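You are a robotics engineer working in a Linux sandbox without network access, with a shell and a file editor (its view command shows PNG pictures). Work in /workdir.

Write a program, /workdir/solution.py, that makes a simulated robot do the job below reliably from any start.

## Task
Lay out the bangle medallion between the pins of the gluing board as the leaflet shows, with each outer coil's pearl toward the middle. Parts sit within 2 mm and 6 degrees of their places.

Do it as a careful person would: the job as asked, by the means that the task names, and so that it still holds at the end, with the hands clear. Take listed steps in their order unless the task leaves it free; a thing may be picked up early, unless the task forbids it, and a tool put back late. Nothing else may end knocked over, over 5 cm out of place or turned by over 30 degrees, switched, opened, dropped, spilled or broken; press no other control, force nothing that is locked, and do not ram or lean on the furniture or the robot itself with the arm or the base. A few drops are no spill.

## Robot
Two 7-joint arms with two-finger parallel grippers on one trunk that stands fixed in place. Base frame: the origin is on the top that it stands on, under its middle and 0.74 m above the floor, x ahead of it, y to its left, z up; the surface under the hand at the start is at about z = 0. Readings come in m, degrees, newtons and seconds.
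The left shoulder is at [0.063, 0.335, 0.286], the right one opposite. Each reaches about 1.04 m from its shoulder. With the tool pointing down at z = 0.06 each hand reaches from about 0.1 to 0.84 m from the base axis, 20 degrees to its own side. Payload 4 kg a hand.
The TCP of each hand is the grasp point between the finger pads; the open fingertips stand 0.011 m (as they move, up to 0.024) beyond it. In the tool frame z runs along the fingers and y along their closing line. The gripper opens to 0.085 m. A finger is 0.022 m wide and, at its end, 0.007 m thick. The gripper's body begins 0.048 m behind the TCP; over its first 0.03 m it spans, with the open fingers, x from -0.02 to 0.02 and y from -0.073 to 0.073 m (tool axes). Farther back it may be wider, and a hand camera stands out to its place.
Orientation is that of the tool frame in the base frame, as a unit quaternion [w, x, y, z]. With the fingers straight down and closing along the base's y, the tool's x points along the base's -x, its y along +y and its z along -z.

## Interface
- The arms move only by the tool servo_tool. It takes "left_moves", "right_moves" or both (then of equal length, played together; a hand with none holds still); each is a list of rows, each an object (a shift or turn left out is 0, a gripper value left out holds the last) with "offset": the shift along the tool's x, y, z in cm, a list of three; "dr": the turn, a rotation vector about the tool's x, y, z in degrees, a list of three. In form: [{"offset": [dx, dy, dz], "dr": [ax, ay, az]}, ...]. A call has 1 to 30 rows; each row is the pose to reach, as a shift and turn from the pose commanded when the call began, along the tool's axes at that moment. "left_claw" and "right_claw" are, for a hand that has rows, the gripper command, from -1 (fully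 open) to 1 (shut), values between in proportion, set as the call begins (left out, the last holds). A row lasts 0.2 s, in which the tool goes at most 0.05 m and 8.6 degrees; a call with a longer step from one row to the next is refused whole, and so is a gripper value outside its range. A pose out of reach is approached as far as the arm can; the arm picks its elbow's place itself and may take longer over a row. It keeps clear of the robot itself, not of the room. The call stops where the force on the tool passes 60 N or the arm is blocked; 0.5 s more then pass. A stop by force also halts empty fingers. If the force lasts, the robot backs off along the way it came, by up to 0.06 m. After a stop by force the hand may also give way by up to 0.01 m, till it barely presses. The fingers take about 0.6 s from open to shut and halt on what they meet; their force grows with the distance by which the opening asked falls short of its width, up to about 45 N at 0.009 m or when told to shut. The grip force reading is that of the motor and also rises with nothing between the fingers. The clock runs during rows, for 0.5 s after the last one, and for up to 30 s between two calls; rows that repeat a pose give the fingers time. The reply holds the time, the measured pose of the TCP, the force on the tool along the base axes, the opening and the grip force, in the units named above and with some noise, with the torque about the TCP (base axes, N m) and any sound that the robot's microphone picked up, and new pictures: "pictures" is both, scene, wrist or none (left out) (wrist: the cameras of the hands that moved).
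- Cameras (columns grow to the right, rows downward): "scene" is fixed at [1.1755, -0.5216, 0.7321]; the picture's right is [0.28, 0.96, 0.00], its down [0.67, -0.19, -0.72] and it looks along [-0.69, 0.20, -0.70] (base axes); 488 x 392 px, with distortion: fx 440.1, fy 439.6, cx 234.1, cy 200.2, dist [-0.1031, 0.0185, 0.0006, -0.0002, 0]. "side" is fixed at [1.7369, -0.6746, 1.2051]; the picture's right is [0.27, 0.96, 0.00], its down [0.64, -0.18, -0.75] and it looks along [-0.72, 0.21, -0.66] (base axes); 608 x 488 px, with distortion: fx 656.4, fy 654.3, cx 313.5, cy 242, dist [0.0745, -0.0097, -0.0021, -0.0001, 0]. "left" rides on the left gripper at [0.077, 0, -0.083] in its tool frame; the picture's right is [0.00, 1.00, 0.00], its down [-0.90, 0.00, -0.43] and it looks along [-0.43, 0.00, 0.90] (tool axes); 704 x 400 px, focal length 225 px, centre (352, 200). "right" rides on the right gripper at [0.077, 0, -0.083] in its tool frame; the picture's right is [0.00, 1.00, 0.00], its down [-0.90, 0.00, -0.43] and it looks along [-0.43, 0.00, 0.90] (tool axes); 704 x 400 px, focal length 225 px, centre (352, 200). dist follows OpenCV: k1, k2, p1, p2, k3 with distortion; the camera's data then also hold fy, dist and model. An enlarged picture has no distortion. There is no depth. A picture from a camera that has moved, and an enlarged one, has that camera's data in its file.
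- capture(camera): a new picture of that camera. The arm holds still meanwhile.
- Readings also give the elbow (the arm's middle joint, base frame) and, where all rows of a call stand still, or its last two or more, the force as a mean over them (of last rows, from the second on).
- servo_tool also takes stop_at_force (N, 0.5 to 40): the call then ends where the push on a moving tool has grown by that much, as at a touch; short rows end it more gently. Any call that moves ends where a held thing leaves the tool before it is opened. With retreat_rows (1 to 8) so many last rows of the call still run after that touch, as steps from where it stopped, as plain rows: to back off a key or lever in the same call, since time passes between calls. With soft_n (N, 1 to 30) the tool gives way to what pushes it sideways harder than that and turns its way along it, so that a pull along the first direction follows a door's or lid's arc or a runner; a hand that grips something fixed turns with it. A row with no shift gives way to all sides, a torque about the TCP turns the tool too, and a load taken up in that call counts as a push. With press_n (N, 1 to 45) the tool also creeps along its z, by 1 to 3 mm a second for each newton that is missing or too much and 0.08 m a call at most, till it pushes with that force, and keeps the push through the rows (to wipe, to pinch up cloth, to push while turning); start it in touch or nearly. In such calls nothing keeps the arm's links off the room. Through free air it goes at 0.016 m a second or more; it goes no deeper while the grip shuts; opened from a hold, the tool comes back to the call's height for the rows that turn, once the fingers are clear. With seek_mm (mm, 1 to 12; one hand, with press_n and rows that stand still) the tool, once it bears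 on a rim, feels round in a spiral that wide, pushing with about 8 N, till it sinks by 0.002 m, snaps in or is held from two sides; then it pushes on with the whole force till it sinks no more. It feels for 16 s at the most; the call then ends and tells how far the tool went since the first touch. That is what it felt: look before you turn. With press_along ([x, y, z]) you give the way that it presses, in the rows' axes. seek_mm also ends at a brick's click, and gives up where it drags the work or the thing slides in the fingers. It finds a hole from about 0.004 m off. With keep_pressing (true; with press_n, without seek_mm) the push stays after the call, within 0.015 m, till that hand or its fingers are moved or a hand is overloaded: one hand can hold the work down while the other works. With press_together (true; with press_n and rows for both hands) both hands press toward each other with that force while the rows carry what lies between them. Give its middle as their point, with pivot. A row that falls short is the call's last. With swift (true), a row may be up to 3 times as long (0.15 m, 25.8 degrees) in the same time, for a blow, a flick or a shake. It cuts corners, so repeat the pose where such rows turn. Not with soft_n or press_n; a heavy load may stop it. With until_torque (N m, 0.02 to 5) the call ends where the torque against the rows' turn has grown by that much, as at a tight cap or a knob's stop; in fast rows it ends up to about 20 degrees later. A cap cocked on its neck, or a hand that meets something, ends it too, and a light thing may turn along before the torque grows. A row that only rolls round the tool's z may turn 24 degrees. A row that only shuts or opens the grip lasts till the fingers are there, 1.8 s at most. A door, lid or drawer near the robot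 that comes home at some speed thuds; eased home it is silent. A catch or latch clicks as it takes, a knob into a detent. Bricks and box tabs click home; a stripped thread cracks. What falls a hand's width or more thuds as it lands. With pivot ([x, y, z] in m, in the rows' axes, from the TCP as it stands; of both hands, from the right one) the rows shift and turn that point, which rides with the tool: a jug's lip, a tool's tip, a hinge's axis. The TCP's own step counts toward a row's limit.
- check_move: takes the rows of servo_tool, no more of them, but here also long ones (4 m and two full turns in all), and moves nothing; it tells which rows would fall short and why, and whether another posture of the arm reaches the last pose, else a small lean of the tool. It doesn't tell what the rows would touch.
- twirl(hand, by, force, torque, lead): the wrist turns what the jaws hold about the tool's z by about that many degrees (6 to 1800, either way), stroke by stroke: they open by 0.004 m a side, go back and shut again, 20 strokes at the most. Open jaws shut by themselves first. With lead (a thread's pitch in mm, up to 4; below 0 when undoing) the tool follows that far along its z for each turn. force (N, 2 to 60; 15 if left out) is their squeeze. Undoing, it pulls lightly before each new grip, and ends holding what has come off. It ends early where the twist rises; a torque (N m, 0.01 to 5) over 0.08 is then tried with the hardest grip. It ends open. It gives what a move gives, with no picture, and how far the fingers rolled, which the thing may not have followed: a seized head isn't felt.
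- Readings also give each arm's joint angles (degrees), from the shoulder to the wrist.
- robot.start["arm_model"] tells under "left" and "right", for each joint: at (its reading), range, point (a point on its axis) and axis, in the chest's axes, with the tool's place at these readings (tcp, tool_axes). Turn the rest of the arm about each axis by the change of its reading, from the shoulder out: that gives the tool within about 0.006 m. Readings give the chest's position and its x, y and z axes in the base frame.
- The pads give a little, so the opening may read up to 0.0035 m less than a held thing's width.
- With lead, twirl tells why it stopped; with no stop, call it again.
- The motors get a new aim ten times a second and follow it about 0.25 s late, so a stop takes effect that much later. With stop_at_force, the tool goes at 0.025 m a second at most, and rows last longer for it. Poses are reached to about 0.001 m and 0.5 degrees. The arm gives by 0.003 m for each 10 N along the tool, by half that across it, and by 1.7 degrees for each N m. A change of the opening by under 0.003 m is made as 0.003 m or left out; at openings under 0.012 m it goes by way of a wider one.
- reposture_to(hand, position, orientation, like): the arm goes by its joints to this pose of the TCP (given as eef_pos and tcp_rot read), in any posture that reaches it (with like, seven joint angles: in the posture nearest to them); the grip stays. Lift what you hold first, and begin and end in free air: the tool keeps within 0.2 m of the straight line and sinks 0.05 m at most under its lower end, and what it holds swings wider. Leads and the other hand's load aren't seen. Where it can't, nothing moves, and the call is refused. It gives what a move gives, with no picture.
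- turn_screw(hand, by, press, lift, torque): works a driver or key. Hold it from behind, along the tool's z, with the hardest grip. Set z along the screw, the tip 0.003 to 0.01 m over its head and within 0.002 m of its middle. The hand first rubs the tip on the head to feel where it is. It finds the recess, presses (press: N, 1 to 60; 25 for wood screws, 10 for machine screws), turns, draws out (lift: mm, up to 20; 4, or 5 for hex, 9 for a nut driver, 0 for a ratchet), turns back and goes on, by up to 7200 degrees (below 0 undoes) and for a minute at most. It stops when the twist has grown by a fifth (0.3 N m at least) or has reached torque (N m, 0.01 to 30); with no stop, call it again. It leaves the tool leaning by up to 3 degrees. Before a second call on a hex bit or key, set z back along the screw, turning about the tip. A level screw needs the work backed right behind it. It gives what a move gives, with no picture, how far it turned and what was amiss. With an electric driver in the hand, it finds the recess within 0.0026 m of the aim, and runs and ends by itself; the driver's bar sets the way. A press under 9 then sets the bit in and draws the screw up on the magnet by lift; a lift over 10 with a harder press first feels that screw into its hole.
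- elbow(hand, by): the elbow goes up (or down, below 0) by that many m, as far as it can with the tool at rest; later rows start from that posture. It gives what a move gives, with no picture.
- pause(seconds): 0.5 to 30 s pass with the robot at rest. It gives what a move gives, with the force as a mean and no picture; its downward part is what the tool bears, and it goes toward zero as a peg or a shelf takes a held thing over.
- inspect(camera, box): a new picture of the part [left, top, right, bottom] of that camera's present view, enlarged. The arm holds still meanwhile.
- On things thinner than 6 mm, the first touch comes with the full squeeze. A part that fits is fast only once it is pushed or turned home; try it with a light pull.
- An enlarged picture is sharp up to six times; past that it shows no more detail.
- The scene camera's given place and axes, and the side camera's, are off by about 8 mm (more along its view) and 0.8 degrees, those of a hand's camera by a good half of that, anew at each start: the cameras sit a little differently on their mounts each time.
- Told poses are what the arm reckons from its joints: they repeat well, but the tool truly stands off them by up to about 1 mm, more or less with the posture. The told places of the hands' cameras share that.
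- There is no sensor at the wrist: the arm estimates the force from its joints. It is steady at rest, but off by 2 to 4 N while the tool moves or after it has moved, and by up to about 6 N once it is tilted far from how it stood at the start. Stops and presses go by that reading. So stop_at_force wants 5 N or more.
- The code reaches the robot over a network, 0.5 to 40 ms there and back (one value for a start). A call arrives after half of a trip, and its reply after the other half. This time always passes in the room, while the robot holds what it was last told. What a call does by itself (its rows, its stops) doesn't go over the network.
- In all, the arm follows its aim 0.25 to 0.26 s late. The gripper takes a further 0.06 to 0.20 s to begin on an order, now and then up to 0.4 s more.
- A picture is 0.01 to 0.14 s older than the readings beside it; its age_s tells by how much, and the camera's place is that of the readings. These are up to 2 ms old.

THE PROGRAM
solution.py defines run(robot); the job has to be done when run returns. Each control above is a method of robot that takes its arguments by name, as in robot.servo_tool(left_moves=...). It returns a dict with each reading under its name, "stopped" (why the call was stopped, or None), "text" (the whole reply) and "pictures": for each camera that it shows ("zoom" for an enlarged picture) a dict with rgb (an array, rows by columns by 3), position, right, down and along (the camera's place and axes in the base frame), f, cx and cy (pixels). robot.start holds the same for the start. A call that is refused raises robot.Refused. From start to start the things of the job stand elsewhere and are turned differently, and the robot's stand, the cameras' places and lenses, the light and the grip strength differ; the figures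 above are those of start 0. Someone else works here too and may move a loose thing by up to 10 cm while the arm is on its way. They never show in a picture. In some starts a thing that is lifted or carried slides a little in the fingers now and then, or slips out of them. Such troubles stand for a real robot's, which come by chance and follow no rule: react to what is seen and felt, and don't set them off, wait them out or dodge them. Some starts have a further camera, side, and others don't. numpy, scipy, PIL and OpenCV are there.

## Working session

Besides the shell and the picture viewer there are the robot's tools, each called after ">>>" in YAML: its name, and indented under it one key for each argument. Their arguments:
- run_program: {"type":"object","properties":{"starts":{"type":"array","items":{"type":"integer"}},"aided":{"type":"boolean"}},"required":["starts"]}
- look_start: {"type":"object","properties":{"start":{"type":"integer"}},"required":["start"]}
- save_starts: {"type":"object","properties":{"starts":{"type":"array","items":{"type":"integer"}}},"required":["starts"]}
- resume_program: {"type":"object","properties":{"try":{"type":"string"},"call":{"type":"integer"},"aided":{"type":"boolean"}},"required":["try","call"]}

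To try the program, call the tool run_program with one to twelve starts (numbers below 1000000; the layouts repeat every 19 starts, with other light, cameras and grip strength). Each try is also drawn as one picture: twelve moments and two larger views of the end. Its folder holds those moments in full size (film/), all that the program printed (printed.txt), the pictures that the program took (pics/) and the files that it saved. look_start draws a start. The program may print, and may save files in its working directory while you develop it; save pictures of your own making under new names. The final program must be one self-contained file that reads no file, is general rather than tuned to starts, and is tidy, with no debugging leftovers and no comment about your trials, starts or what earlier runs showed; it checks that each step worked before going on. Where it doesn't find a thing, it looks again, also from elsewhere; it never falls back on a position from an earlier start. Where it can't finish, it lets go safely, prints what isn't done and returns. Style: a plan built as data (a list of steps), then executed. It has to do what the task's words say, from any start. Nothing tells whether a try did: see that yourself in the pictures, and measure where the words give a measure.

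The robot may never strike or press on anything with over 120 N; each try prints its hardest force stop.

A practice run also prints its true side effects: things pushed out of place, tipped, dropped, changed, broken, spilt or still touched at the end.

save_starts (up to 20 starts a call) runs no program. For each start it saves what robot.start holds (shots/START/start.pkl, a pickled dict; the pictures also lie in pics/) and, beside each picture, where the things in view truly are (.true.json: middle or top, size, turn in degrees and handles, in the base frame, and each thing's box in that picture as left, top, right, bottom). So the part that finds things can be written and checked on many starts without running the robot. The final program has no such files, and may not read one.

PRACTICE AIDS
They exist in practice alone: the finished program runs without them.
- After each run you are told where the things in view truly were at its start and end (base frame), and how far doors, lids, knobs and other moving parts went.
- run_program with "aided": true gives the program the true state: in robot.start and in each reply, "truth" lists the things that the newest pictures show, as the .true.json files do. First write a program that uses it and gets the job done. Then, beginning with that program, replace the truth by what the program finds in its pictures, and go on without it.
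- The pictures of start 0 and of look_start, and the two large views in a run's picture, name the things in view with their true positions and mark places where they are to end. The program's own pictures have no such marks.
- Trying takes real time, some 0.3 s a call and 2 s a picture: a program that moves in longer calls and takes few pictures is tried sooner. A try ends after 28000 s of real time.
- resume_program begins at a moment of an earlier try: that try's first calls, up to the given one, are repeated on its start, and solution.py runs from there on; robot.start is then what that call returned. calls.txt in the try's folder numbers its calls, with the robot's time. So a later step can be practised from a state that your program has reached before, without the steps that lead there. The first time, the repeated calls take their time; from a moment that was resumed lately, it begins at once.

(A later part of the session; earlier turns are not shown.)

```bash
cd /workdir && cat src/40_board.py src/45_parts.py
```

```text
# ---------------------------------------------------------------- the board

# The board's frame lies in the middle of its top, with x toward the post.
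BOARD_HEIGHT = 18.0
BOARD_HALF = np.array([130.0, 80.0])
CREAM = np.array([0.12, 0.05, -0.17])    # its log colour, less the brightness
SLOT_ANGLES = np.arange(8) * 45.0
SLOTS = 49.1 * toward(SLOT_ANGLES)
POST = np.array([88.93, 0, 0])
NEST = np.array([-85.6, 0, 0])
THICK_PINS = 38.5 * toward(SLOT_ANGLES + 22.5)
THIN_PINS = np.vstack([63.95 * toward(SLOT_ANGLES + 9.75), 63.95 * toward(SLOT_ANGLES - 9.75),
                       NEST + 21.45 * toward(np.array([70, 110, 180, 250, 290.0]))])
# Rows of x, y, radius and height.
PINS = np.array([(*pin[:2], *size) for pins, size in (
    (THICK_PINS, (4.2, 10.5)), (THICK_PINS, (3.2, 13)), (THIN_PINS, (1.6, 5.5)), ([POST], (16, 5.5))) for pin in pins])
PRINT = dict(contrast=0.06, ground=(0.12, 0.58))
PRINTED_CIRCLES = [circle(33.4, 72, **PRINT), circle(23.9, 60, POST, **PRINT), circle(19.9, 50, NEST, **PRINT),
                   *(circle(14.9, 32, slot, **PRINT) for slot in SLOTS)]


def board_curves(view, board):
    """The printed circles, and those edges of the top that stand out against the table in this view."""
    eye, curves = origin(inverse(board) @ view.camera), list(PRINTED_CIRCLES)
    for quarter in range(4):
        outward, along = toward(90.0 * quarter), toward(90.0 * quarter + 90)
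        distance, half = np.roll(BOARD_HALF, quarter)
        if eye @ outward < distance - 5:
            points = distance * outward + np.outer(np.arange(8 - half, half - 7, 6), along)
            curves.append(Curve(points, np.tile(along, (len(points), 1)), WARM, 0.1, 1, ground=(-0.3, 0.58)))
    return curves


def likeness(samples, pattern):
    samples = samples - samples.mean(-1, keepdims=True)
    return samples @ unit(pattern - pattern.mean()) / (length(samples) + 1e-3)


def spot_board(view, around, half, step):
    """How well the best place for the board matches the view (1 at best), and that rough pose."""
    chart = Chart(view, level([*around[:2], BOARD_HEIGHT]), half, step)
    spots = lattice(np.arange(-146, 147, 4), np.arange(-94, 95, 4), [0])
    inside = (np.abs(spots[:, :2]) < BOARD_HALF).all(1)
    brown = (length(spots - POST) < 16) | (length(spots[:, None] - THICK_PINS).min(1) < 4.5)
    warm, bright, dusky = chart.tone(WARM), chart.tone(BRIGHT), chart.tone(BROWN)
    yaws = np.arange(0, 360, step)
    offsets = apply(about(Z, yaws), spots - POST)[..., :2] / step
    best = (0.0, chart.frame)
    for cell in chart.peaks(chart.band(dusky, 0, 13) - chart.band(dusky, 21, 30), 15, 0.2)[:20]:
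        scores = (likeness(chart.read(warm, cell + offsets), inside + 1.5 * brown)
                  - likeness(chart.read(bright, cell + offsets[:, inside]), 1.0 * brown[inside])) / 2
        if scores.max() > best[0]:
            best = (scores.max(), chart.frame_at(cell, yaws[scores.argmax()]) @ pose(-POST))
    return best


def refit_board(view, guess, doubt):
    """The board's pose in a view, from a guess that may be off by the doubt."""
    curves, shifts = board_curves(view, guess), lattice([-doubt, 0, doubt], [-doubt, 0, doubt], [0])
    return max((fit([view], curves, start, (10, 8, 1.5, 5), (5, 3, 2, 1.2, 0.8)) for start in guess @ pose(shifts)),
               key=lambda found: found.count)


def solve_mount(sightings):
    """The camera's mount and the board's pose that best agree with pairs of (told camera, board in camera)."""
    marks = lattice([-60, 60], [-40, 40], [0])
    first = sightings[0][0] @ sightings[0][1]

    def unpack(values):
        return pose(values[:3], values[3:6]), level(values[6:9], values[9])

    def misses(values):
        mount, board = unpack(values)
        seen = [apply(told @ mount @ board_seen, marks) - apply(board, marks) for told, board_seen in sightings]
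        return np.concatenate([np.ravel(seen), values[:3] / 8, values[3:6], [values[8] - BOARD_HEIGHT]])

    answer = optimize.least_squares(misses, [0] * 6 + [*origin(first), yaw_of(first)], loss="soft_l1")
    return unpack(answer.x)


# ---------------------------------------------------------------- the parts

# A part's frame lies in the middle of its foot; a coil's x points to its pearl.
# The groove between a coil's turns: its radius at every 6 degrees, from 270 degrees on.
GROOVE = np.array([
    943, 956, 982, 1001, 1003, 1015, 1032, 1051, 1053, 1059, 1065, 1075, 1088, 1092, 1092, 1094, 1097, 1103,
    1104, 1099, 1097, 1098, 1098, 1093, 1089, 1085, 1077, 1067, 1062, 1057, 1059, 1057, 1051, 1046, 1051, 1059,
    1064, 1070, 1079, 1092, 1107, 1106, 1105, 1107, 1113, 1121, 1126, 1120, 1116, 1115, 1123, 1129, 1123, 1116,
    1114, 1121, 1129, 1130, 1132, 1138, 1149, 1171, 1182, 1191, 1203, 1213, 1219, 1216, 1225, 1233, 1242, 1249,
    1253, 1258, 1267, 1269, 1273, 1282, 1291, 1283, 1278, 1278, 1282, 1290, 1281, 1273, 1270, 1265, 1268, 1274,
    1260, 1258, 1258, 1265, 1259, 1261, 1268, 1277, 1288, 1292, 1295, 1298, 1308, 1311, 1306, 1305, 1303, 1303,
    1302, 1298, 1289, 1284, 1282, 1289, 1293, 1285, 1294, 1304, 1305, 1313, 1329, 1352, 1362, 1381, 1406]) / 100
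GROOVE_POINTS = GROOVE[:, None] * toward(270 + 6.0 * np.arange(len(GROOVE))) + 9.8 * Z
REST_HEIGHT = 16.0
STAND_HEIGHT = 12.0


@dataclass(frozen=True, eq=False)
class Mark:
    """How a part shows from above: a ring whose tone is higher than in the rings beside it."""
    tone: tuple
    ring: tuple
    beside: tuple       # the last of these lies outside the part
    contrast: float
    warm: tuple         # the range of the ring's own colour
    pink: tuple
    height: float


@dataclass(frozen=True, eq=False)
class Kind:
    name: str
    body: tuple         # pairs of radius and height
    levels: tuple       # the heights at which it may lie, likeliest first
    mark: Mark
    curves: list
    width: float        # between the pads
    waist: float        # the height at which the pads take it
    bite: float         # how far inside the pads' edges that point should lie
    lowest: float       # how low the fingertips may go
    squeeze: float = 3.0
    share: float = 0.3  # of its curves, what has to be seen
    reaches: tuple = (3, 1.5, 0.8, 0.6)
    ball: bool = False

    @property
    def radius(self):
        return self.body[0][0]


@dataclass(eq=False)
class Part:
    kind: Kind
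    frame: np.ndarray


def tube(radius, girth, tone, contrast):
    return [circle(radius, 90, girth * Z, tone=tone, contrast=contrast, side=side, swell=side * girth)
            for side in (1, -1)]


def ball(radius, centre, tone, contrast, **traits):
    return circle(0, 72, np.array(centre), tone=tone, contrast=contrast, side=1, swell=radius, **traits)


CENTRE = Kind(
    "centre piece", ((33.5, 1.2), (15, 11)), (0, BOARD_HEIGHT),
    Mark(PINK, (19, 31), ((0, 13), (36, 42)), 0.3, (0, 0.5), (0.55, 1.2), 1),
    [circle(33.15, 120, 0.6 * Z, tone=PINK, contrast=0.2, side=1, swell=0.4)],
    width=29.5, waist=8, bite=4.5, lowest=2.5)
COIL = Kind(
    "coil", ((15, 10),), (0, BOARD_HEIGHT),
    Mark(BROWN, (9, 14), ((19, 25),), 0.2, (0.4, 1.1), (-0.5, -0.1), 7),
    [Curve(GROOVE_POINTS, unit(np.gradient(GROOVE_POINTS, axis=0))), ball(4.5, (4.6, 0, 5), None, 0.12, hole=(7.9, 9.5))],
    width=29.7, waist=8, bite=4, lowest=1, share=0.5, reaches=(0.8, 0.6, 0.5))
BANGLE = Kind(
    "bangle", ((33.5, 3),), (REST_HEIGHT, 0, BOARD_HEIGHT + 10),
    Mark(GREEN, (30.5, 33.5), ((26, 29), (35, 38)), 0.1, (-1.5, 0.4), (-4, -0.15), 1.5),
    tube(32, 1.5, GREEN, 0.25),
    width=66.8, waist=1.5, bite=3, lowest=-4)
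PEARL = Kind(
    "pearl", ((4.5, 9),), (STAND_HEIGHT,),
    Mark(BROWN, (6, 11), ((0, 3), (17, 22)), 0.3, (0.3, 1.1), (-0.1, 0.3), 2),
    [ball(4.45, 4.5 * Z, None, 0.15)],
    width=8.8, waist=4.5, bite=1.8, lowest=2.5, squeeze=2, reaches=(2, 1, 0.6), ball=True)
RING = Kind(
    "hanging ring", ((24, 7),), (0, BOARD_HEIGHT),
    Mark(WARM, (17.5, 23.5), ((10, 15), (26, 31)), 0.3, (1, 2.5), (-0.9, 0.3), 3.5),
    tube(20.5, 3.5, WARM, 0.2),
    width=48, waist=3.5, bite=2.5, lowest=0.8)
POMPOM = Kind(
    "pompom", ((22, 40),), (0, BOARD_HEIGHT),
    Mark(RED, (0, 19), ((27, 35),), 0.8, (1, 3), (1, 3), 17),
    [ball(21.5, 17 * Z, RED, 0.3)],
    width=38.5, waist=17, bite=8, lowest=5, squeeze=3.5, reaches=(6, 5, 5), ball=True)


def spot(view, kind, around, half, step=1.0):
    """Where the view shows the kind's mark near a level frame: pairs of (score, frame), best first."""
    mark = kind.mark
    chart = Chart(view, raised(around, mark.height), half, step)
    tone = chart.tone(mark.tone)
    score = chart.band(tone, *mark.ring) - np.max([chart.band(tone, *ring) for ring in mark.beside], 0)
    colours, whole = chart.band(chart.logs, *mark.ring), chart.band(chart.seen, *mark.ring)
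    spokes = toward(np.arange(48) * 7.5)[:, :2] / step
    found = []
    for cell in chart.peaks(score, 12, mark.contrast):
        warm, pink = colours[tuple(cell)] @ WARM, colours[tuple(cell)] @ PINK
        if whole[tuple(cell)] > 0.8 and mark.warm[0] < warm < mark.warm[1] and mark.pink[0] < pink < mark.pink[1]:
            ring, outside = (chart.read(tone, cell + np.multiply.outer(np.linspace(*radii, 5), spokes)).mean(0)
                             for radii in (mark.ring, mark.beside[-1]))
            weakest = (ring - outside).reshape(8, -1).mean(1).min()
            found.append(((score[tuple(cell)] + 2 * weakest) / 3, raised(chart.frame_at(cell), -mark.height)))
    return sorted(found, key=lambda pair: -pair[0])


def align_groove(view, guess, shift, turn):
    """The coil's pose near the guess at which its groove lies on the darkest lines."""
    height = GROOVE_POINTS[0, 2]
    chart = Chart(view, guess @ pose(height * Z), 16 + shift, 0.2)
    bright = chart.tone(BRIGHT)
    lines = np.clip(cv2.GaussianBlur(bright, (0, 0), 4) - cv2.GaussianBlur(bright, (0, 0), 0.8), -0.25, 0.25)
    yaws = np.arange(-turn, turn + 1, 3.0)
    cells = np.rint(apply(about(Z, yaws), GROOVE_POINTS)[..., :2] / chart.step).astype(int)
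    ticks = chart.count + np.arange(-int(shift / chart.step), int(shift / chart.step) + 1)
    middles, stride = lattice(ticks, ticks).astype(int), np.array([len(lines), 1])
    scores = np.array([lines.ravel()[(middles @ stride)[:, None] + groove].mean(1) for groove in cells @ stride])
    best_yaw, best_middle = np.unravel_index(scores.argmax(), scores.shape)
    return chart.frame_at(middles[best_middle], yaws[best_yaw]) @ pose(-height * Z)


def locate(views, kind, guess, turn=24):
    """The part's pose near the guess, or None if the views don't show it there."""
    if kind is COIL:
        guess = align_groove(views[-1], guess, 4, turn)
    depth = 0.1 if kind.ball and len(views) == 1 else 3
    found = fit(views, kind.curves, guess, (3, depth, 0.01 if kind.ball else 8, 8 if kind is COIL else 0.01), kind.reaches)
    return found if found.share > kind.share and found.count > 15 else None
```

```bash
cd /workdir && cat src/50_arm.py src/60_ground.py src/70_plan.py
```

```text
# ---------------------------------------------------------------- the arm

WIDEST = 85.0
PAD_HALF = 11.0
LENS = np.array([77.0, 0, -83])      # the camera's place in the tool frame
WRIST = np.array([0, 0, -309.5])
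WRIST_RANGE = (258.0, 722.0)         # from the shoulder
TWIST_RANGE = (30.0, 322.0)          # heading less the arm's bearing; the last joint's stops lie outside it
PICTURE = np.array([704, 400])
LOOK_HEIGHT = 330.0                  # above all that stands on the table


def tool_pose(position, heading, tilt=0.0):
    """Fingers down and the camera looking toward the heading; a tilt above 0 swings the fingers that way."""
    return level(position, heading) @ about(Y, 180 - np.asarray(tilt, float))


def heading_of(tool):
    return bearing(tool[..., :2, 1]) - 90


def fingertip(opening):
    """How far the fingertips stand beyond the TCP; they swing on links 57 mm long."""
    return np.sqrt(57.15 ** 2 - (opening / 2 - 5.3) ** 2) - 32.4


class Arm:
    def __init__(self, robot, side):
        self.robot, self.side, self.reply = robot, side, robot.start
        shoulder = np.array(robot.start["arm_model"][side]["point"][1])
        self.shoulder = 1000 * (shoulder + robot.start["chest position"])
        self.mount, self.cast = np.eye(4), 0.0

    def reading(self, name):
        return np.array(self.reply[f"{self.side}_{name}"], float)

    @property
    def tool(self):
        turn = Rotation.from_quat(np.roll(self.reading("tcp_rot"), -1)).as_rotvec(degrees=True)
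        return pose(1000 * self.reading("eef_pos"), turn)

    @property
    def opening(self):
        return 1000 * float(self.reading("opening"))

    def wrist_of(self, tool):
        return origin(tool @ pose(WRIST)) - self.shoulder

    def twist_of(self, tool):
        return (heading_of(tool) - bearing(self.wrist_of(tool))) % 360

    def spans(self, tool):
        wrist = self.wrist_of(tool)
        return (length(wrist) > WRIST_RANGE[0]) & (length(wrist) < WRIST_RANGE[1]) & (length(wrist[..., :2]) > 200)

    def strain(self, tool):
        """How awkward the poses are for the arm; infinite for those out of its reach."""
        twist, stretch = self.twist_of(tool), length(self.wrist_of(tool))
        cost = (((twist - 180) / 110) ** 6 + (lean_of(tool) / 12) ** 2
                + np.maximum(WRIST_RANGE[0] + 30 - stretch, 0) / 6 + np.maximum(stretch - WRIST_RANGE[1] + 30, 0) / 6)
        return np.where(self.spans(tool) & (twist > TWIST_RANGE[0]) & (twist < TWIST_RANGE[1]), cost, np.inf)

    def path(self, start, goal, pace):
        """Poses in a line from start to goal, turning the way round that the last joint allows."""
        swing = self.twist_of(goal) - self.twist_of(start) + wrapped(
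            bearing(self.wrist_of(goal)) - bearing(self.wrist_of(start)))
        leans = [inverse(level(origin(end), heading_of(end))) @ end for end in (start, goal)]
        shift, bend = origin(goal - start), turn_of(inverse(leans[0]) @ leans[1])
        count = int(max(length(shift) / pace, (abs(swing) + length(bend)) / 8)) + 1
        share = np.arange(1, count + 1) / count
        return (level(origin(start) + np.outer(share, shift), heading_of(start) + share * swing)
                @ leans[0] @ pose(turn=np.outer(share, bend)))

    def rows(self, poses):
        steps = inverse(self.tool) @ poses
        return {f"{self.side}_moves": [{"offset": (offset / 10).tolist(), "dr": turn.tolist()}
                                       for offset, turn in zip(origin(steps), turn_of(steps))]}

    def follow(self, poses, opening=None, **options):
        """Run through the poses; False if something stopped the arm."""
        if opening is not None:
            options[f"{self.side}_claw"] = float(np.clip(1 - 2 * opening / WIDEST, -1, 1))
        for first in range(0, len(poses), 20):
            self.reply = self.robot.servo_tool(**self.rows(poses[first:first + 20]), **options)
            if self.reply["stopped"] or length(origin(self.tool) - origin(poses[:first + 20][-1])) > 6:
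                return False
        return True

    def move(self, goal, pace=40.0, **options):
        if not self.follow(self.path(self.tool, goal, pace), **options):
            raise Setback(f"the arm stopped short ({self.reply['stopped'] or 'out of reach'})")

    def lift(self, height):
        if origin(self.tool)[2] < height - 2:
            self.move(raised(self.tool, height - origin(self.tool)[2]), pace=15)

    def park(self):
        self.lift(LOOK_HEIGHT)
        out = (origin(self.tool) - self.shoulder) * [1, 1, 0]
        self.move(pose(290 * unit(out) - out) @ self.tool)

    def lower(self, goal):
        """Go gently to a pose below; False if the hand met something on the way."""
        height = origin(self.tool - goal)[2]
        if height > 20:
            self.move(raised(goal, 16), pace=15)
        arrived = self.follow(self.path(self.tool, goal, 4), stop_at_force=7)
        if arrived:
            self.settle(goal)
        return arrived or length(origin(self.tool - goal)) < 1.5

    def settle(self, goal):
        """Work off the small error that a move leaves, as long as nothing pushes back."""
        for _ in range(5):
            error = origin(self.tool) - origin(goal)
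            if (length(error[:2]) < 0.35 and abs(error[2]) < 0.6) or length(self.reading("wrist_force")) > 7:
                return
            self.move(goal)

    def set_opening(self, opening):
        self.follow(np.array([self.tool] * 4), opening)

    def look(self, centre=None, radius=0.0):
        """A picture, enlarged to show a ball about the centre if one is given."""
        if centre is None:
            return View(self.robot.capture(camera=self.side)["pictures"][self.side], self.mount, self.cast)
        camera = self.tool @ pose(LENS) @ about(Y, -25.5) @ about(Z, 90) @ self.mount
        seen = origin(inverse(camera) @ pose(centre))
        scale = 224.6 / max(seen[2], 20)
        half = PICTURE / 2 / np.clip(PICTURE[1] / 2 / (scale * radius), 1, 6)
        middle = np.clip(PICTURE / 2 + scale * seen[:2], half, PICTURE - half)
        box = [int(round(edge)) for edge in (*(middle - half), *(middle + half))]
        return View(self.robot.inspect(camera=self.side, box=box)["pictures"]["zoom"], self.mount, self.cast)

    def viewpoint(self, target, distance, heading, tilt=0.0, ahead=0.0):
        """The tool pose whose camera has the target at that distance, that many degrees ahead of the fingers' way."""
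        sight = origin(about(Y, -np.asarray(ahead, float)) @ pose(np.multiply.outer(distance, Z)))
        return tool_pose(target, heading, tilt) @ pose(-LENS - sight)


# ---------------------------------------------------------------- obstacles

LEAFLET_SIZE = (193.0, 420.0, 265.0)    # depth, width and height as it stands
LEAFLET_SLOPE = np.tan(np.radians(60))
WORK_HALF = 450.0                       # parts are sought this far from the board


class Relief:
    """A height map of what stands about a centre, each thing widened by a margin."""
    HALF = 650

    def __init__(self, centre, margin):
        self.corner, self.margin = np.asarray(centre)[:2] - self.HALF, margin
        self.heights = np.zeros((2 * self.HALF, 2 * self.HALF), np.float32)

    def add(self, frame, reach, height):
        """Raise the map to height(x, y), a function of the frame's coordinates, within reach of its origin."""
        middle = origin(frame)[:2] - self.corner
        low, high = (np.clip(middle + sign * (reach + self.margin + 2), 0, 2 * self.HALF).astype(int) for sign in (-1, 1))
        local = apply(inverse(level(origin(frame), yaw_of(frame))),
                      lattice(np.arange(low[0], high[0]), np.arange(low[1], high[1]), [0]) + [*self.corner, 0])
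        window = self.heights[low[0]:high[0], low[1]:high[1]]
        np.maximum(window, height(local[:, 0], local[:, 1]).reshape(window.shape), out=window)

    def add_post(self, frame, radius, height):
        self.add(frame, radius, lambda x, y: (np.hypot(x, y) < radius + self.margin) * (origin(frame)[2] + height))

    def add_block(self, frame, half, height):
        self.add(frame, np.hypot(*half), lambda x, y: (origin(frame)[2] + height) * (
            (np.abs(x) < half[0] + self.margin) & (np.abs(y) < half[1] + self.margin)))

    def add_leaflet(self, front, half_width):
        room = 7 + 3 * self.margin
        depth, _, height = LEAFLET_SIZE
        self.add(front, np.hypot(depth + room, half_width + room), lambda x, y: np.clip(
            (room - x) * LEAFLET_SLOPE, 0, height + room) * ((x > -depth - room) & (np.abs(y) < half_width + room)))

    def gap(self, frames, points):
        """For each frame, the least height of its points over the map."""
        placed = apply(frames, points)
        cells = np.clip(np.rint(placed[..., :2] - self.corner).astype(int), 0, 2 * self.HALF - 1)
        return (placed[..., 2] - self.heights[cells[..., 0], cells[..., 1]]).min(-1)


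def box_skin(spacing, *spans):
    points = lattice(*(np.linspace(low, high, int((high - low) / spacing) + 2) for low, high in spans))
    return points[((points == points.min(0)) | (points == points.max(0))).any(1)]


HAND_BODY = np.vstack([
    box_skin(22, (30, 100), (-20, 20), (-118, -77)), box_skin(22, (30, 78), (-50, 50), (-165, -130)),
    box_skin(22, (-60, -30), (-25, 25), (-130, -80)),
    *(45 * toward(np.arange(0, 360, 30.0)) + depth * Z for depth in range(-340, -70, 22))])


def hand_skin(closed, opened):
    """Points on the hand, in the tool frame, that cover its fingers from one opening to the other."""
    tip, pad = fingertip(closed), (-PAD_HALF, PAD_HALF)
    finger = np.vstack([box_skin(4, pad, (closed / 2, opened / 2 + 7), (tip - 7, tip)),
                        box_skin(7, pad, (closed / 2, opened / 2 + 13.5), (-20, tip - 8)),
                        box_skin(20, (-20, 20), (closed / 2, min(opened / 2 + 45, 73)), (-85, -20))])
    return np.vstack([finger, finger * [1, -1, 1], HAND_BODY])


def stereo_points(first, second):
    """The places of the features that two views share."""
    finder = cv2.SIFT_create(contrastThreshold=0.02)
    features = [finder.detectAndCompute(cv2.cvtColor(view.rgb, cv2.COLOR_RGB2GRAY), None) for view in (first, second)]
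    if min(len(keys) for keys, _ in features) < 2:
        return np.zeros((0, 3))
    pairs = np.array([(*features[0][0][best.queryIdx].pt, *features[1][0][best.trainIdx].pt)
                      for best, other in cv2.BFMatcher().knnMatch(features[0][1], features[1][1], 2)
                      if best.distance < 0.8 * other.distance]).reshape(-1, 4)
    rays, other_rays, base = first.rays(pairs[:, :2]), second.rays(pairs[:, 2:]), origin(second.camera - first.camera)
    normals = np.cross(rays, other_rays)
    ranges = (np.cross(base, other_rays) * normals).sum(1) / (length(normals) ** 2 + 1e-12)
    agree = np.abs((unit(np.cross(base, rays)) * other_rays).sum(1)) < 0.005
    return (origin(first.camera) + ranges[:, None] * rays)[agree & (ranges > 100) & (ranges < 800)]


def find_leaflet(points):
    """The frame of the middle of the leaning sheet's foot, x pointing out of it, and its half width; or None."""
    points = points[(points[:, 2] > 25) & (points[:, 2] < LEAFLET_SIZE[2])]
    if len(points) < 25:
        return None
    yaws = np.arange(0, 360, 0.5)
    fronts = toward(yaws) @ points.T + points[:, 2] / LEAFLET_SLOPE
    support = np.array([(np.abs(row - row[:, None]) < 5).sum(1) for row in fronts])
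    best, example = np.unravel_index(support.argmax(), support.shape)
    on_sheet = np.abs(fronts[best] - fronts[best, example]) < 7
    along = points[on_sheet] @ toward(yaws[best] + 90)
    along = along[np.abs(along - np.median(along)) < 0.75 * LEAFLET_SIZE[1]]
    if len(along) < 25:
        return None
    middle = [np.median(fronts[best, on_sheet]), (along.max() + along.min()) / 2, 0]
    return about(Z, yaws[best]) @ pose(middle), max(LEAFLET_SIZE[1] - np.ptp(along) / 2 - 5, LEAFLET_SIZE[1] / 2)


def find_rest(view, bangle):
    """The frame of the dark bar under a bangle, x along it; None if it lies on none."""
    frames = lattice(np.arange(-90, 90, 2), np.arange(-20, 21, 2))
    frames = level([*origin(bangle)[:2], 0], frames[:, 0]) @ pose(np.outer(frames[:, 1], Y))
    left, bar, right = (
        np.nan_to_num(view.colours(apply(frames, lattice(np.arange(-39, 40, 6), across, [7]))) @ BRIGHT,
                      nan=5).mean(1) for across in ((27, 30, 36), (-23, -20, 0, 20, 23), (-27, -30, -36)))
    contrast = (left + right) / 2 - bar - np.abs(left - right) / 4
    return frames[contrast.argmax()] if contrast.max() > 0.35 else None


# ---------------------------------------------------------------- the plan

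@dataclass(frozen=True, eq=False)
class Step:
    name: str
    kind: Kind
    seat: np.ndarray    # in the board's frame
    keyed: bool = False     # whether its turn matters


DISC = CENTRE.body[0][1]
PLAN = [
    Step("centre piece", CENTRE, pose()),
    *(Step(f"coil {n + 1}", COIL, level(SLOTS[n], SLOT_ANGLES[n] + 180), keyed=True) for n in range(8)),
    *(Step(f"bangle {n + 1}", BANGLE, pose((DISC + 3 * n) * Z)) for n in range(3)),
    Step("pearl", PEARL, pose(DISC * Z)),
    Step("hanging ring", RING, pose(POST)),
    Step("pompom", POMPOM, pose(NEST)),
]
ATTEMPTS = 6
CARRY_HEIGHT = 48.0     # of the fingertips or of the foot of what they hold
APPROACH_ROOM = 13.0    # the opening beyond the part's width, coming
RELEASE_ROOM = 5.0      # and going
LONGEST_DROP = 16.0
```

```bash
cd /workdir && cat src/80_job.py; cat dev/hook.py dev/env.py dev/tr.sh dev/build.sh
```

```text
# ---------------------------------------------------------------- the work

class Job:
    def __init__(self, robot):
        self.robot = robot
        self.arm = self.board = self.leaflet = None
        self.rests, self.stands, self.loose, self.laid = [], [], [], []
        self.held = None    # a Part whose frame is given in the tool's

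    # ------------------------------------------------------------ getting ready

    def prepare(self):
        """Find the board, give the work to the nearer arm, calibrate its camera and survey the table."""
        pictures = self.robot.start["pictures"].values()
        guesses = sorted((spot_board(View(picture), (400, 0), 900, 2.0) for picture in pictures), key=lambda g: -g[0])
        arms = [Arm(self.robot, side) for side in ("left", "right")]
        for _, guess in guesses:
            self.arm, idle = sorted(arms, key=lambda arm: length(arm.shoulder - origin(guess)))
            try:
                idle.park()
                self.arm.lift(LOOK_HEIGHT)
                self.seek_board(guess)
                self.calibrate()
                return self.survey()
            except Setback as setback:
                last = setback
        raise last

    def outward(self):
        return bearing(origin(self.board) - self.arm.shoulder)

    def seek_board(self, guess):
        arm, self.board = self.arm, guess
        for twist in (90, 270):
            arm.move(tool_pose([*origin(guess)[:2], LOOK_HEIGHT], self.outward() + twist))
            arm.move(arm.viewpoint(origin(guess), 330, self.outward() + twist, ahead=12), opening=WIDEST)
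            score, board = spot_board(arm.look(), origin(guess), 300, 1.0)
            if score > (0.3 if self.laid else 0.55):
                self.board = board
                return
        raise Setback("the gluing board isn't in sight")

    def calibrate(self):
        """Look at the board from all round to learn how the camera sits on the hand."""
        arm, sightings = self.arm, []
        for twist, tilt in ((90, 0), (135, -25), (180, 0), (225, 20), (270, 0)):
            arm.move(arm.viewpoint(origin(self.board), 200, self.outward() + twist, tilt, 10))
            view = arm.look(origin(self.board), 85)
            found = refit_board(view, self.board, 8)
            if found.count > 120:
                sightings.append((view.told, inverse(view.camera) @ found.frame))
                arm.mount, self.board = solve_mount(sightings)
                colour = np.nanmedian(view.colours(apply(found.frame, lattice(*[np.arange(-20, 21, 4)] * 2, [0]))[None])[0], 0)
                arm.cast = arm.cast + colour - colour.mean() - CREAM
        if len(sightings) < 4:
            raise Setback("the board's marks can't be made out")

    def survey(self):
        """Map the leaflet, the holders and the loose parts from above the board."""
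        arm, middle, views, points = self.arm, origin(self.board) * [1, 1, 0], [], []
        arm.move(raised(arm.tool, 30), pace=15, opening=WIDEST)
        for twist, shifts in ((270, (-1, 1)), (90, (1, -1))):
            heading, pair = self.outward() + twist, []
            for shift in shifts:
                aside = shift * toward(self.outward())
                self.travel(arm.viewpoint(middle + 50 * aside, 400, heading))
                pair.append(arm.look())
                views.append(arm.look(middle + 200 * aside + 130 * toward(heading), 210))
            points.append(stereo_points(*pair))
        if self.leaflet is None:
            points = np.vstack(points)
            self.leaflet = find_leaflet(points[length(points[:, :2] - middle[:2]) < WORK_HALF + 100])
        self.take_stock(views)

    def take_stock(self, views):
        self.loose, self.rests = [], []
        screen = self.relief(0)
        for kind in dict.fromkeys(step.kind for step in PLAN):
            missing = sum(step.kind is kind and step not in self.laid for step in PLAN)
            finds = [(score, frame, view) for view in views for height in kind.levels if missing
                     for score, frame in spot(view, kind, level([*origin(self.board)[:2], height]), WORK_HALF, 1.25)]
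            for _, frame, view in sorted(finds, key=lambda find: -find[0]):
                sight = np.linspace(origin(frame) + 25 * Z, origin(view.camera), 40)
                if missing and self.may_lie(kind, frame) and screen.gap(np.eye(4), sight) > 0:
                    missing -= 1
                    self.note(Part(kind, frame), view)

    def may_lie(self, kind, frame):
        """Whether a further part of this kind could lie there."""
        local = origin(inverse(self.board) @ frame)
        known = [part.frame for part in self.loose if part.kind is kind]
        known += [self.board @ step.seat for step in self.laid if step.kind is kind is not BANGLE]
        return ((np.abs(local[:2]) < BOARD_HALF).all() == (local[2] > -1)
                and all(apart(frame, other) > 1.4 * kind.radius + 5 for other in known))

    def note(self, part, view):
        """Enter a loose part, and the holder that it lies on."""
        self.loose.append(part)
        if part.kind is PEARL:
            self.stands = [level([*origin(part.frame)[:2], 0])]
        rest = find_rest(view, part.frame) if part.kind is BANGLE else None
        if rest is not None:
            self.rests = [other for other in self.rests if apart(other, rest) > 40] + [rest]

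    def relief(self, margin, without=None):
        relief = Relief(origin(self.board), margin)
        relief.add_block(self.board, BOARD_HALF, 0)
        relief.add_post(pose(self.arm.shoulder), 70, 0)
        for x, y, radius, height in PINS:
            relief.add_post(self.board @ pose((x, y, 0)), radius, height)
        for stand in self.stands:
            relief.add_post(stand, 14, STAND_HEIGHT)
        for rest in self.rests:
            relief.add_block(rest, (60, 25), 7)
            for side in (-1, 1):
                relief.add_block(rest @ pose(17 * side * Y), (60, 3), REST_HEIGHT)
        for part in self.loose + [Part(step.kind, self.board @ step.seat) for step in self.laid]:
            for radius, height in part.kind.body if part is not without else ():
                relief.add_post(part.frame, radius, height)
        if self.leaflet is not None:
            relief.add_leaflet(*self.leaflet)
        return relief

    # ------------------------------------------------------------ moving about

    def travel(self, goal, **options):
        """Move through free air, by way of another pose if something stands in the straight way."""
        arm, start, relief = self.arm, self.arm.tool, self.relief(2)
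        widths = (arm.opening, options.get("opening", arm.opening))
        skin = hand_skin(min(widths), max(widths))
        if self.held:
            skin = np.vstack([skin, apply(self.held.frame, circle(self.held.kind.radius, 16).points)])
        room = min(6, relief.gap(start, skin) - 1, relief.gap(goal, skin) - 1)

        def clear(first, second):
            poses = arm.path(first, second, 10)
            return arm.spans(poses[:-1]).all() and relief.gap(poses, skin).min() > room

        pace = 25 if self.held else 40
        if not clear(start, goal):
            straight = arm.path(start, goal, 10)
            shifts = pose(lattice(*[np.arange(-150, 151, 50)] * 2, (0, 25, 70, 150)))
            stops = np.concatenate([shifts @ end for end in (start, straight[len(straight) // 2], goal)])
            detours = length(origin(stops - start)) + length(origin(stops - goal)) + origin(stops)[:, 2]
            usable = arm.spans(stops) & (relief.gap(stops, skin) > room)
            stop = next((stop for stop in stops[usable][np.argsort(detours[usable])]
                         if clear(start, stop) and clear(stop, goal)), None)
            if stop is None:
                raise Setback("there is no clear way")
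            arm.move(stop, pace)
        arm.move(goal, pace, **options)

    def look_down_at(self, frame, radius):
        """A close picture from as nearly above as the arm and the room allow."""
        arm = self.arm
        heading, tilt, distance = lattice(np.arange(0, 360, 10), np.arange(-50, 21, 10), (165, 200, 250, 320)).T
        tools = arm.viewpoint(origin(frame), distance, heading, tilt, np.clip(-tilt, 3, 30))
        cost = arm.strain(tools) + distance / 25 + np.abs(arm.twist_of(tools) - arm.twist_of(arm.tool)) / 60
        cost[self.relief(4).gap(tools, hand_skin(30, WIDEST)) < 15] = np.inf
        if np.isinf(cost.min()):
            raise Setback("there is no place to look from")
        self.travel(tools[cost.argmin()], opening=WIDEST)
        return arm.look(origin(frame), radius)

    def hover(self, tool):
        """The pose straight above at which the hand and its load pass over the work."""
        lowest = apply(tool, hand_skin(0, 0))[:, 2].min()
        if self.held:
            lowest = min(lowest, origin(tool @ self.held.frame)[2])
        return raised(tool, max(CARRY_HEIGHT - lowest, 12))

    # ------------------------------------------------------------ choosing poses

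    def releases(self, step, held, relief):
        """The tool poses that leave a part held like this on its seat, and their costs."""
        seats = self.board @ step.seat @ about(Z, np.arange(0, 360, 360 if step.keyed else 7.5))
        tools = seats @ inverse(held)[..., None, :, :]
        skin = hand_skin(step.kind.width, step.kind.width + RELEASE_ROOM)
        drop = np.maximum(1.0 - relief.gap(tools, skin), 0.4)
        tools = raised(tools, drop)
        return tools, np.where(drop < LONGEST_DROP, self.arm.strain(tools) + drop / 2, np.inf)

    def choose_grip(self, step, part):
        """The tool pose that takes the part best, given where it has to go."""
        kind = part.kind
        heading, tilt, depth = lattice(np.arange(0, 360, 5), np.arange(-55, 31, 5), (0.5, 0.75, 1, 1.4, 1.8)).T
        depth, sine, cosine = depth * kind.bite, np.sin(np.radians(np.abs(tilt))), np.cos(np.radians(tilt))
        from_side = np.minimum(depth / (sine + 1e-6) / 2, PAD_HALF)
        from_tip = (depth - from_side * sine) / cosine
        contact = np.column_stack([np.sign(tilt) * (PAD_HALF - from_side), 0 * tilt, fingertip(kind.width) - from_tip])
        tools = tool_pose(origin(part.frame @ pose(kind.waist * Z)), heading, tilt) @ pose(-contact)
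        cost = self.arm.strain(tools) + 12 * np.abs(np.minimum(from_side, from_tip) / kind.bite - 1)
        cost += np.abs(self.arm.twist_of(tools) - self.arm.twist_of(self.arm.tool)) / 120
        usable = np.isfinite(cost) & np.isfinite(self.arm.strain(raised(tools, 40))) & (kind.waist - depth >= kind.lowest)
        tools, cost = tools[usable], cost[usable]
        skin = hand_skin(kind.width, kind.width + APPROACH_ROOM)
        for margin, penalty in ((0.8, np.inf), (2, 5), (5, 3)):
            cost[self.relief(margin, part).gap(tools, skin) < 0.5] += penalty
            tools, cost = tools[np.isfinite(cost)], cost[np.isfinite(cost)]
        relief, best = self.relief(1, part), (np.inf, None)
        for index in np.argsort(cost):
            if cost[index] >= best[0]:
                break
            total = cost[index] + self.releases(step, inverse(tools[index]) @ part.frame, relief)[1].min()
            if total < best[0]:
                best = (total, tools[index])
        if best[1] is None:
            raise Setback("the fingers can't get at it")
        return best[1]

    def choose_release(self, step):
        tools, cost = self.releases(step, self.held.frame, self.relief(1))
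        cost = cost + np.abs(self.arm.twist_of(tools) - self.arm.twist_of(self.arm.tool)) / 60
        if np.isinf(cost.min()):
            raise Setback("it can't be set down as it is held")
        return tools[cost.argmin()]

    # ------------------------------------------------------------ one step

    def find(self, kind):
        """A loose part of this kind, seen closely, and that view."""
        for surveys in range(3):
            if surveys:
                self.survey()
            hints = [part for part in self.loose if part.kind is kind]
            for hint in sorted(hints, key=lambda part: apart(part.frame, self.board)):
                view = self.look_down_at(hint.frame, kind.radius + 22)
                self.loose.remove(hint)
                finds = [locate([view], kind, frame, 180) for height in kind.levels for _, frame
                         in spot(view, kind, level([*origin(hint.frame)[:2], height]), kind.radius + 25, 0.5)[:2]]
                finds = [found for found in finds if found and apart(found.frame, hint.frame) < 20]
                if finds:
                    self.note(Part(kind, max(finds, key=lambda found: found.count).frame), view)
                    return self.loose[-1], view
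                if not surveys:
                    break
        raise Setback(f"no loose {kind.name} is in sight")

    def pick(self, step, part, view):
        arm, kind = self.arm, part.kind
        grip = self.choose_grip(step, part)
        self.travel(self.hover(grip), opening=kind.width + APPROACH_ROOM)
        closer = arm.look(origin(part.frame) + kind.waist * Z, kind.radius + 8)
        found = locate([closer], kind, part.frame)
        if not found or apart(found.frame, part.frame) > 4:
            raise Setback("it is no longer where it was")
        found = locate([view, closer], kind, found.frame) or found
        grip, part.frame = pose(origin(found.frame - part.frame)) @ grip, found.frame
        if not arm.lower(grip):
            raise Setback("the fingers met something")
        arm.set_opening(kind.width - kind.squeeze)
        self.held = Part(kind, inverse(arm.tool) @ part.frame)
        self.loose.remove(part)
        self.check_hold()
        arm.move(self.hover(arm.tool), pace=10)

    def check_hold(self):
        """See how the part sits in the fingers now."""
        arm, kind = self.arm, self.held.kind
        frame = arm.tool @ self.held.frame
        found = locate([arm.look(origin(frame @ pose(kind.waist * Z)), kind.radius + 8)], kind, frame)
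        if not found:
            self.held = None
            raise Setback("it isn't in the fingers")
        self.held.frame = inverse(arm.tool) @ found.frame

    def check_board(self):
        view = self.arm.look(origin(self.arm.tool * [[1], [1], [0], [1]]) + BOARD_HEIGHT * Z, 75)
        found = fit([view], board_curves(view, self.board), self.board, (1.5, 0.7, 0.15, 0.7), (2.5, 1.5, 1, 0.7))
        if found.count > 25:
            self.board = level(origin(found.frame), yaw_of(found.frame))

    def place(self, step):
        arm = self.arm
        self.travel(self.hover(self.choose_release(step)))
        self.check_board()
        for _ in range(6):
            self.check_hold()
            goal = self.choose_release(step)
            miss = inverse(self.board @ step.seat) @ arm.tool @ self.held.frame
            height = origin(arm.tool - goal)[2]
            turn = length(turn_of(inverse(goal) @ arm.tool))
            if length(origin(miss)[:2]) < 0.6 and height < 1.5 and turn < 1.5:
                break
            if height > 3 or length(origin(miss)[:2]) > 1.5 or turn > 3:
                arm.move(raised(arm.tool, max(10 - height, 0)), pace=10)
                arm.move(raised(goal, 10), pace=10)
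                arm.settle(raised(goal, 10))
            if not arm.lower(goal):
                arm.move(raised(arm.tool, 8), pace=10)
        else:
            raise Setback("it doesn't go down between the pins")
        arm.set_opening(step.kind.width + RELEASE_ROOM)
        self.held = None
        arm.move(self.hover(arm.tool), pace=8)

    def verify(self, step):
        """Look whether the part lies on its seat; if it doesn't, it counts as loose again."""
        seat, kind = self.board @ step.seat, step.kind
        views = [self.arm.look(origin(seat) + kind.waist * Z, kind.radius + 8)]
        found = locate(views, kind, seat)
        if not seated(step, seat, found):
            views.append(self.look_down_at(seat, kind.radius + 12))
            found = locate(views, kind, seat, 180)
        if not seated(step, seat, found):
            if found:
                self.loose.append(Part(kind, found.frame))
            raise Setback("it doesn't lie on its seat")
        self.laid.append(step)

    def lay(self, step):
        self.pick(step, *self.find(step.kind))
        self.place(step)
        self.verify(step)

    def recover(self):
        """Get the hand up and empty after a setback."""
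        self.arm.move(raised(self.arm.tool, 0), opening=min(self.arm.opening + 8, WIDEST))
        self.held = None
        self.arm.move(self.hover(self.arm.tool), pace=10)


def seated(step, seat, found):
    if not found:
        return False
    miss = inverse(seat) @ found.frame
    return (length(origin(miss)[:2]) < 1.6 and abs(origin(miss)[2]) < 2 and lean_of(miss) < 5
            and (not step.keyed or abs(yaw_of(miss)) < 4))


def run(robot):
    job = Job(robot)
    job.prepare()
    for step in PLAN:
        for _ in range(3):
            try:
                job.lay(step)
                break
            except Setback as setback:
                print(f"{step.name}: {setback}")
                job.recover()
        else:
            return
    job.look_down_at(job.board, 110)


# ---- development hooks (not part of the final program)
import pickle as _pickle, time as _time, sys as _sys, traceback as _tb
_LOG=[]; _TXT=[]; _J=[None]; _STEP=['']
def _say(*a): _TXT.append(' '.join(str(x) for x in a))
def _six(T): return np.r_[origin(T),turn_of(T)].round(2)
def _hd(a,T): return 'p%s h%.0f tw%.0f lean%.0f wr%.0f'%(origin(T).round(1),wrapped(heading_of(T)),a.twist_of(T),lean_of(T),length(a.wrist_of(T)))
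_look=Arm.look
def _logged(self,centre=None,radius=0.0):
    v=_look(self,centre,radius); f=_sys._getframe(1); j=_J[0]
    v.index=len(_LOG)
    _LOG.append(dict(tag=f.f_code.co_name,step=_STEP[0],told=v.told,focal=v.focal,middle=v.middle,mount=v.mount,cast=self.cast,png=cv2.imencode('.png',v.rgb)[1],tool=self.tool,opening=self.opening,centre=centre,side=self.side,time=self.reply['time'],q=self.reading('joint angles'),board=j and j.board,fits=[],held=j and j.held and j.held.frame))
    _say('  view',v.index,f.f_code.co_name,'t%.0f'%self.reply['time'],_hd(self,self.tool),'q',self.reading('joint angles').round().astype(int),'F',self.reading('wrist_force'),'op %.1f/%.0f'%(self.opening,self.reading('gripper_force')))
    return v
Arm.look=_logged
_locate=locate
def locate(views,kind,guess,*a,**k):
    r=_locate(views,kind,guess,*a,**k)
    _LOG[views[-1].index]['fits'].append(dict(kind=kind.name,views=[v.index for v in views],guess=guess,frame=r and r.frame,share=r and r.share))
    _say('    locate',kind.name,[v.index for v in views],*(('at',origin(r.frame).round(2),'yaw %.1f lean %.1f'%(yaw_of(r.frame),lean_of(r.frame)),'moved',origin(r.frame-guess).round(2),'%.1f'%wrapped(yaw_of(r.frame)-yaw_of(guess)),'share %.2f'%r.share) if r else ('NONE',)))
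    return r
def _wrap(cls,name,after):
    f=getattr(cls,name)
    def g(self,*a,**k):
        t=_time.process_time()
        try: r=f(self,*a,**k)
        except Setback as e: _say('!!',name,e); raise
        after(self,r,a,_time.process_time()-t); return r
    g.__name__=name; setattr(cls,name,g)
_wrap(Job,'choose_grip',lambda j,r,a,t:_say('  grip',_hd(j.arm,r),'held',origin(inverse(r)@a[1].frame).round(1),'cpu %.1f'%t))
_wrap(Job,'check_hold',lambda j,r,a,t:_say('    held',_six(inverse(j.arm.tool)@level(origin(j.arm.tool),heading_of(j.arm.tool))@pose()@inverse(level(origin(j.arm.tool),heading_of(j.arm.tool)))@j.arm.tool@j.held.frame)[:3]))
_wrap(Job,'check_board',lambda j,r,a,t:_say('    board',origin(j.board).round(2),'%.2f'%yaw_of(j.board)))
_wrap(Job,'calibrate',lambda j,r,a,t:_say('mount',_six(j.arm.mount),'board',origin(j.board).round(2),'%.2f'%yaw_of(j.board),'cast',j.arm.cast))
_wrap(Job,'survey',lambda j,r,a,t:_say('survey cpu %.1f'%t,[(p.kind.name,*origin(p.frame).round().astype(int).tolist()) for p in j.loose],'leaflet',j.leaflet and (_six(j.leaflet[0]),j.leaflet[1]),'rests',len(j.rests)))
_wrap(Arm,'lower',lambda m,r,a,t:_say('    lower',r,'err',origin(m.tool-a[0]).round(2),'F',m.reading('wrist_force'),m.reply['stopped'] or ''))
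_follow=Arm.follow
def _fl(self,poses,opening=None,**o):
    r=_follow(self,poses,opening,**o)
    if not r: _say('    STOPPED',self.reply['stopped'],_hd(self,self.tool),'goal',_hd(self,poses[-1]),'q',self.reading('joint angles').round(),'F',self.reading('wrist_force'))
    return r
Arm.follow=_fl
_seated=seated
def seated(step,seat,found):
    r=_seated(step,seat,found); _say('  seated',step.name,r,found and _six(inverse(seat)@found.frame)); return r
_lay=Job.lay
def _l(self,step):
    _STEP[0]=step.name; _say('==',step.name); return _lay(self,step)
Job.lay=_l
_init=Job.__init__
def _i(self,*a): _J[0]=self; _init(self,*a)
Job.__init__=_i
_run=run
def run(robot):
    np.set_printoptions(precision=2,suppress=True,linewidth=250)
    t=_time.time(); del _LOG[:],_TXT[:]
    try: _run(robot)
    except Exception: _say(_tb.format_exc()); print(_tb.format_exc()[-600:])
    finally:
        _pickle.dump(_LOG,open('views.pkl','wb')); open('trace.txt','w').write('\n'.join(_TXT)+'\n'); print('real %.0f s, %d pictures'%(_time.time()-t,len(_LOG)))
import sys,time,pickle,json,glob
for _f in sorted(glob.glob('/workdir/src/*.py')): exec(compile(open(_f).read(),_f,'exec'))
from ut import load,sheet
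np.set_printoptions(precision=2,suppress=True,linewidth=170)
def six(T): return np.r_[origin(T),turn_of(T)]
def overlay(view,curves,frame,col=(0,255,255),im=None):
    im=view.rgb.copy() if im is None else im
    for c in curves:
        P=apply(frame,c.points); P=P+c.swell*unit(np.cross(c.tangents@frame[:3,:3].T,origin(view.camera)-P))
        for u in view.pixels(P): cv2.circle(im,tuple(int(x) for x in np.rint(u*8)),8,col,-1,cv2.LINE_AA,3)
    return im
def views(run):
    d='/workdir/runs/'+run
    out=[]
    for e in pickle.load(open(d+'/views.pkl','rb')):
        t=e['told']; v=View(dict(rgb=cv2.imdecode(e['png'],1),position=origin(t)/1000,right=t[:3,0],down=t[:3,1],along=t[:3,2],f=e['focal'][0],cx=e['middle'][0],cy=e['middle'][1]),e['mount'],e['cast'])
        v.e=e; v.tag=e['tag']; out.append(v)
    return out
def truth(s):
    T={}
    for f in sorted(glob.glob(f'/workdir/shots/{s%19}/pics/*.true.json')):
        for t in json.load(open(f))['things']: T[(t['name'],tuple(t['centre']))]=t
    return [(t['name'],1000*np.array(t['centre']),t['yaw']) for t in T.values()]
#!/bin/bash
# tr.sh run [pattern]: short trace
grep -v -E '^  view .*(survey|calibrate|seek_board|check_board)' /workdir/runs/$1/trace.txt | sed -E 's/ q \[[^]]*\]//; s/ +/ /g; s/\[ /[/g; s/ \]/]/g' | cut -c1-${W:-170}
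#!/bin/bash
# build.sh final | dev [extra.py]
cd /workdir
if [ "$1" = final ]; then cat src/*.py > solution.py; else cat src/*.py $2 dev/hook.py > solution.py; fi
python -m py_compile solution.py && wc -l solution.py
```

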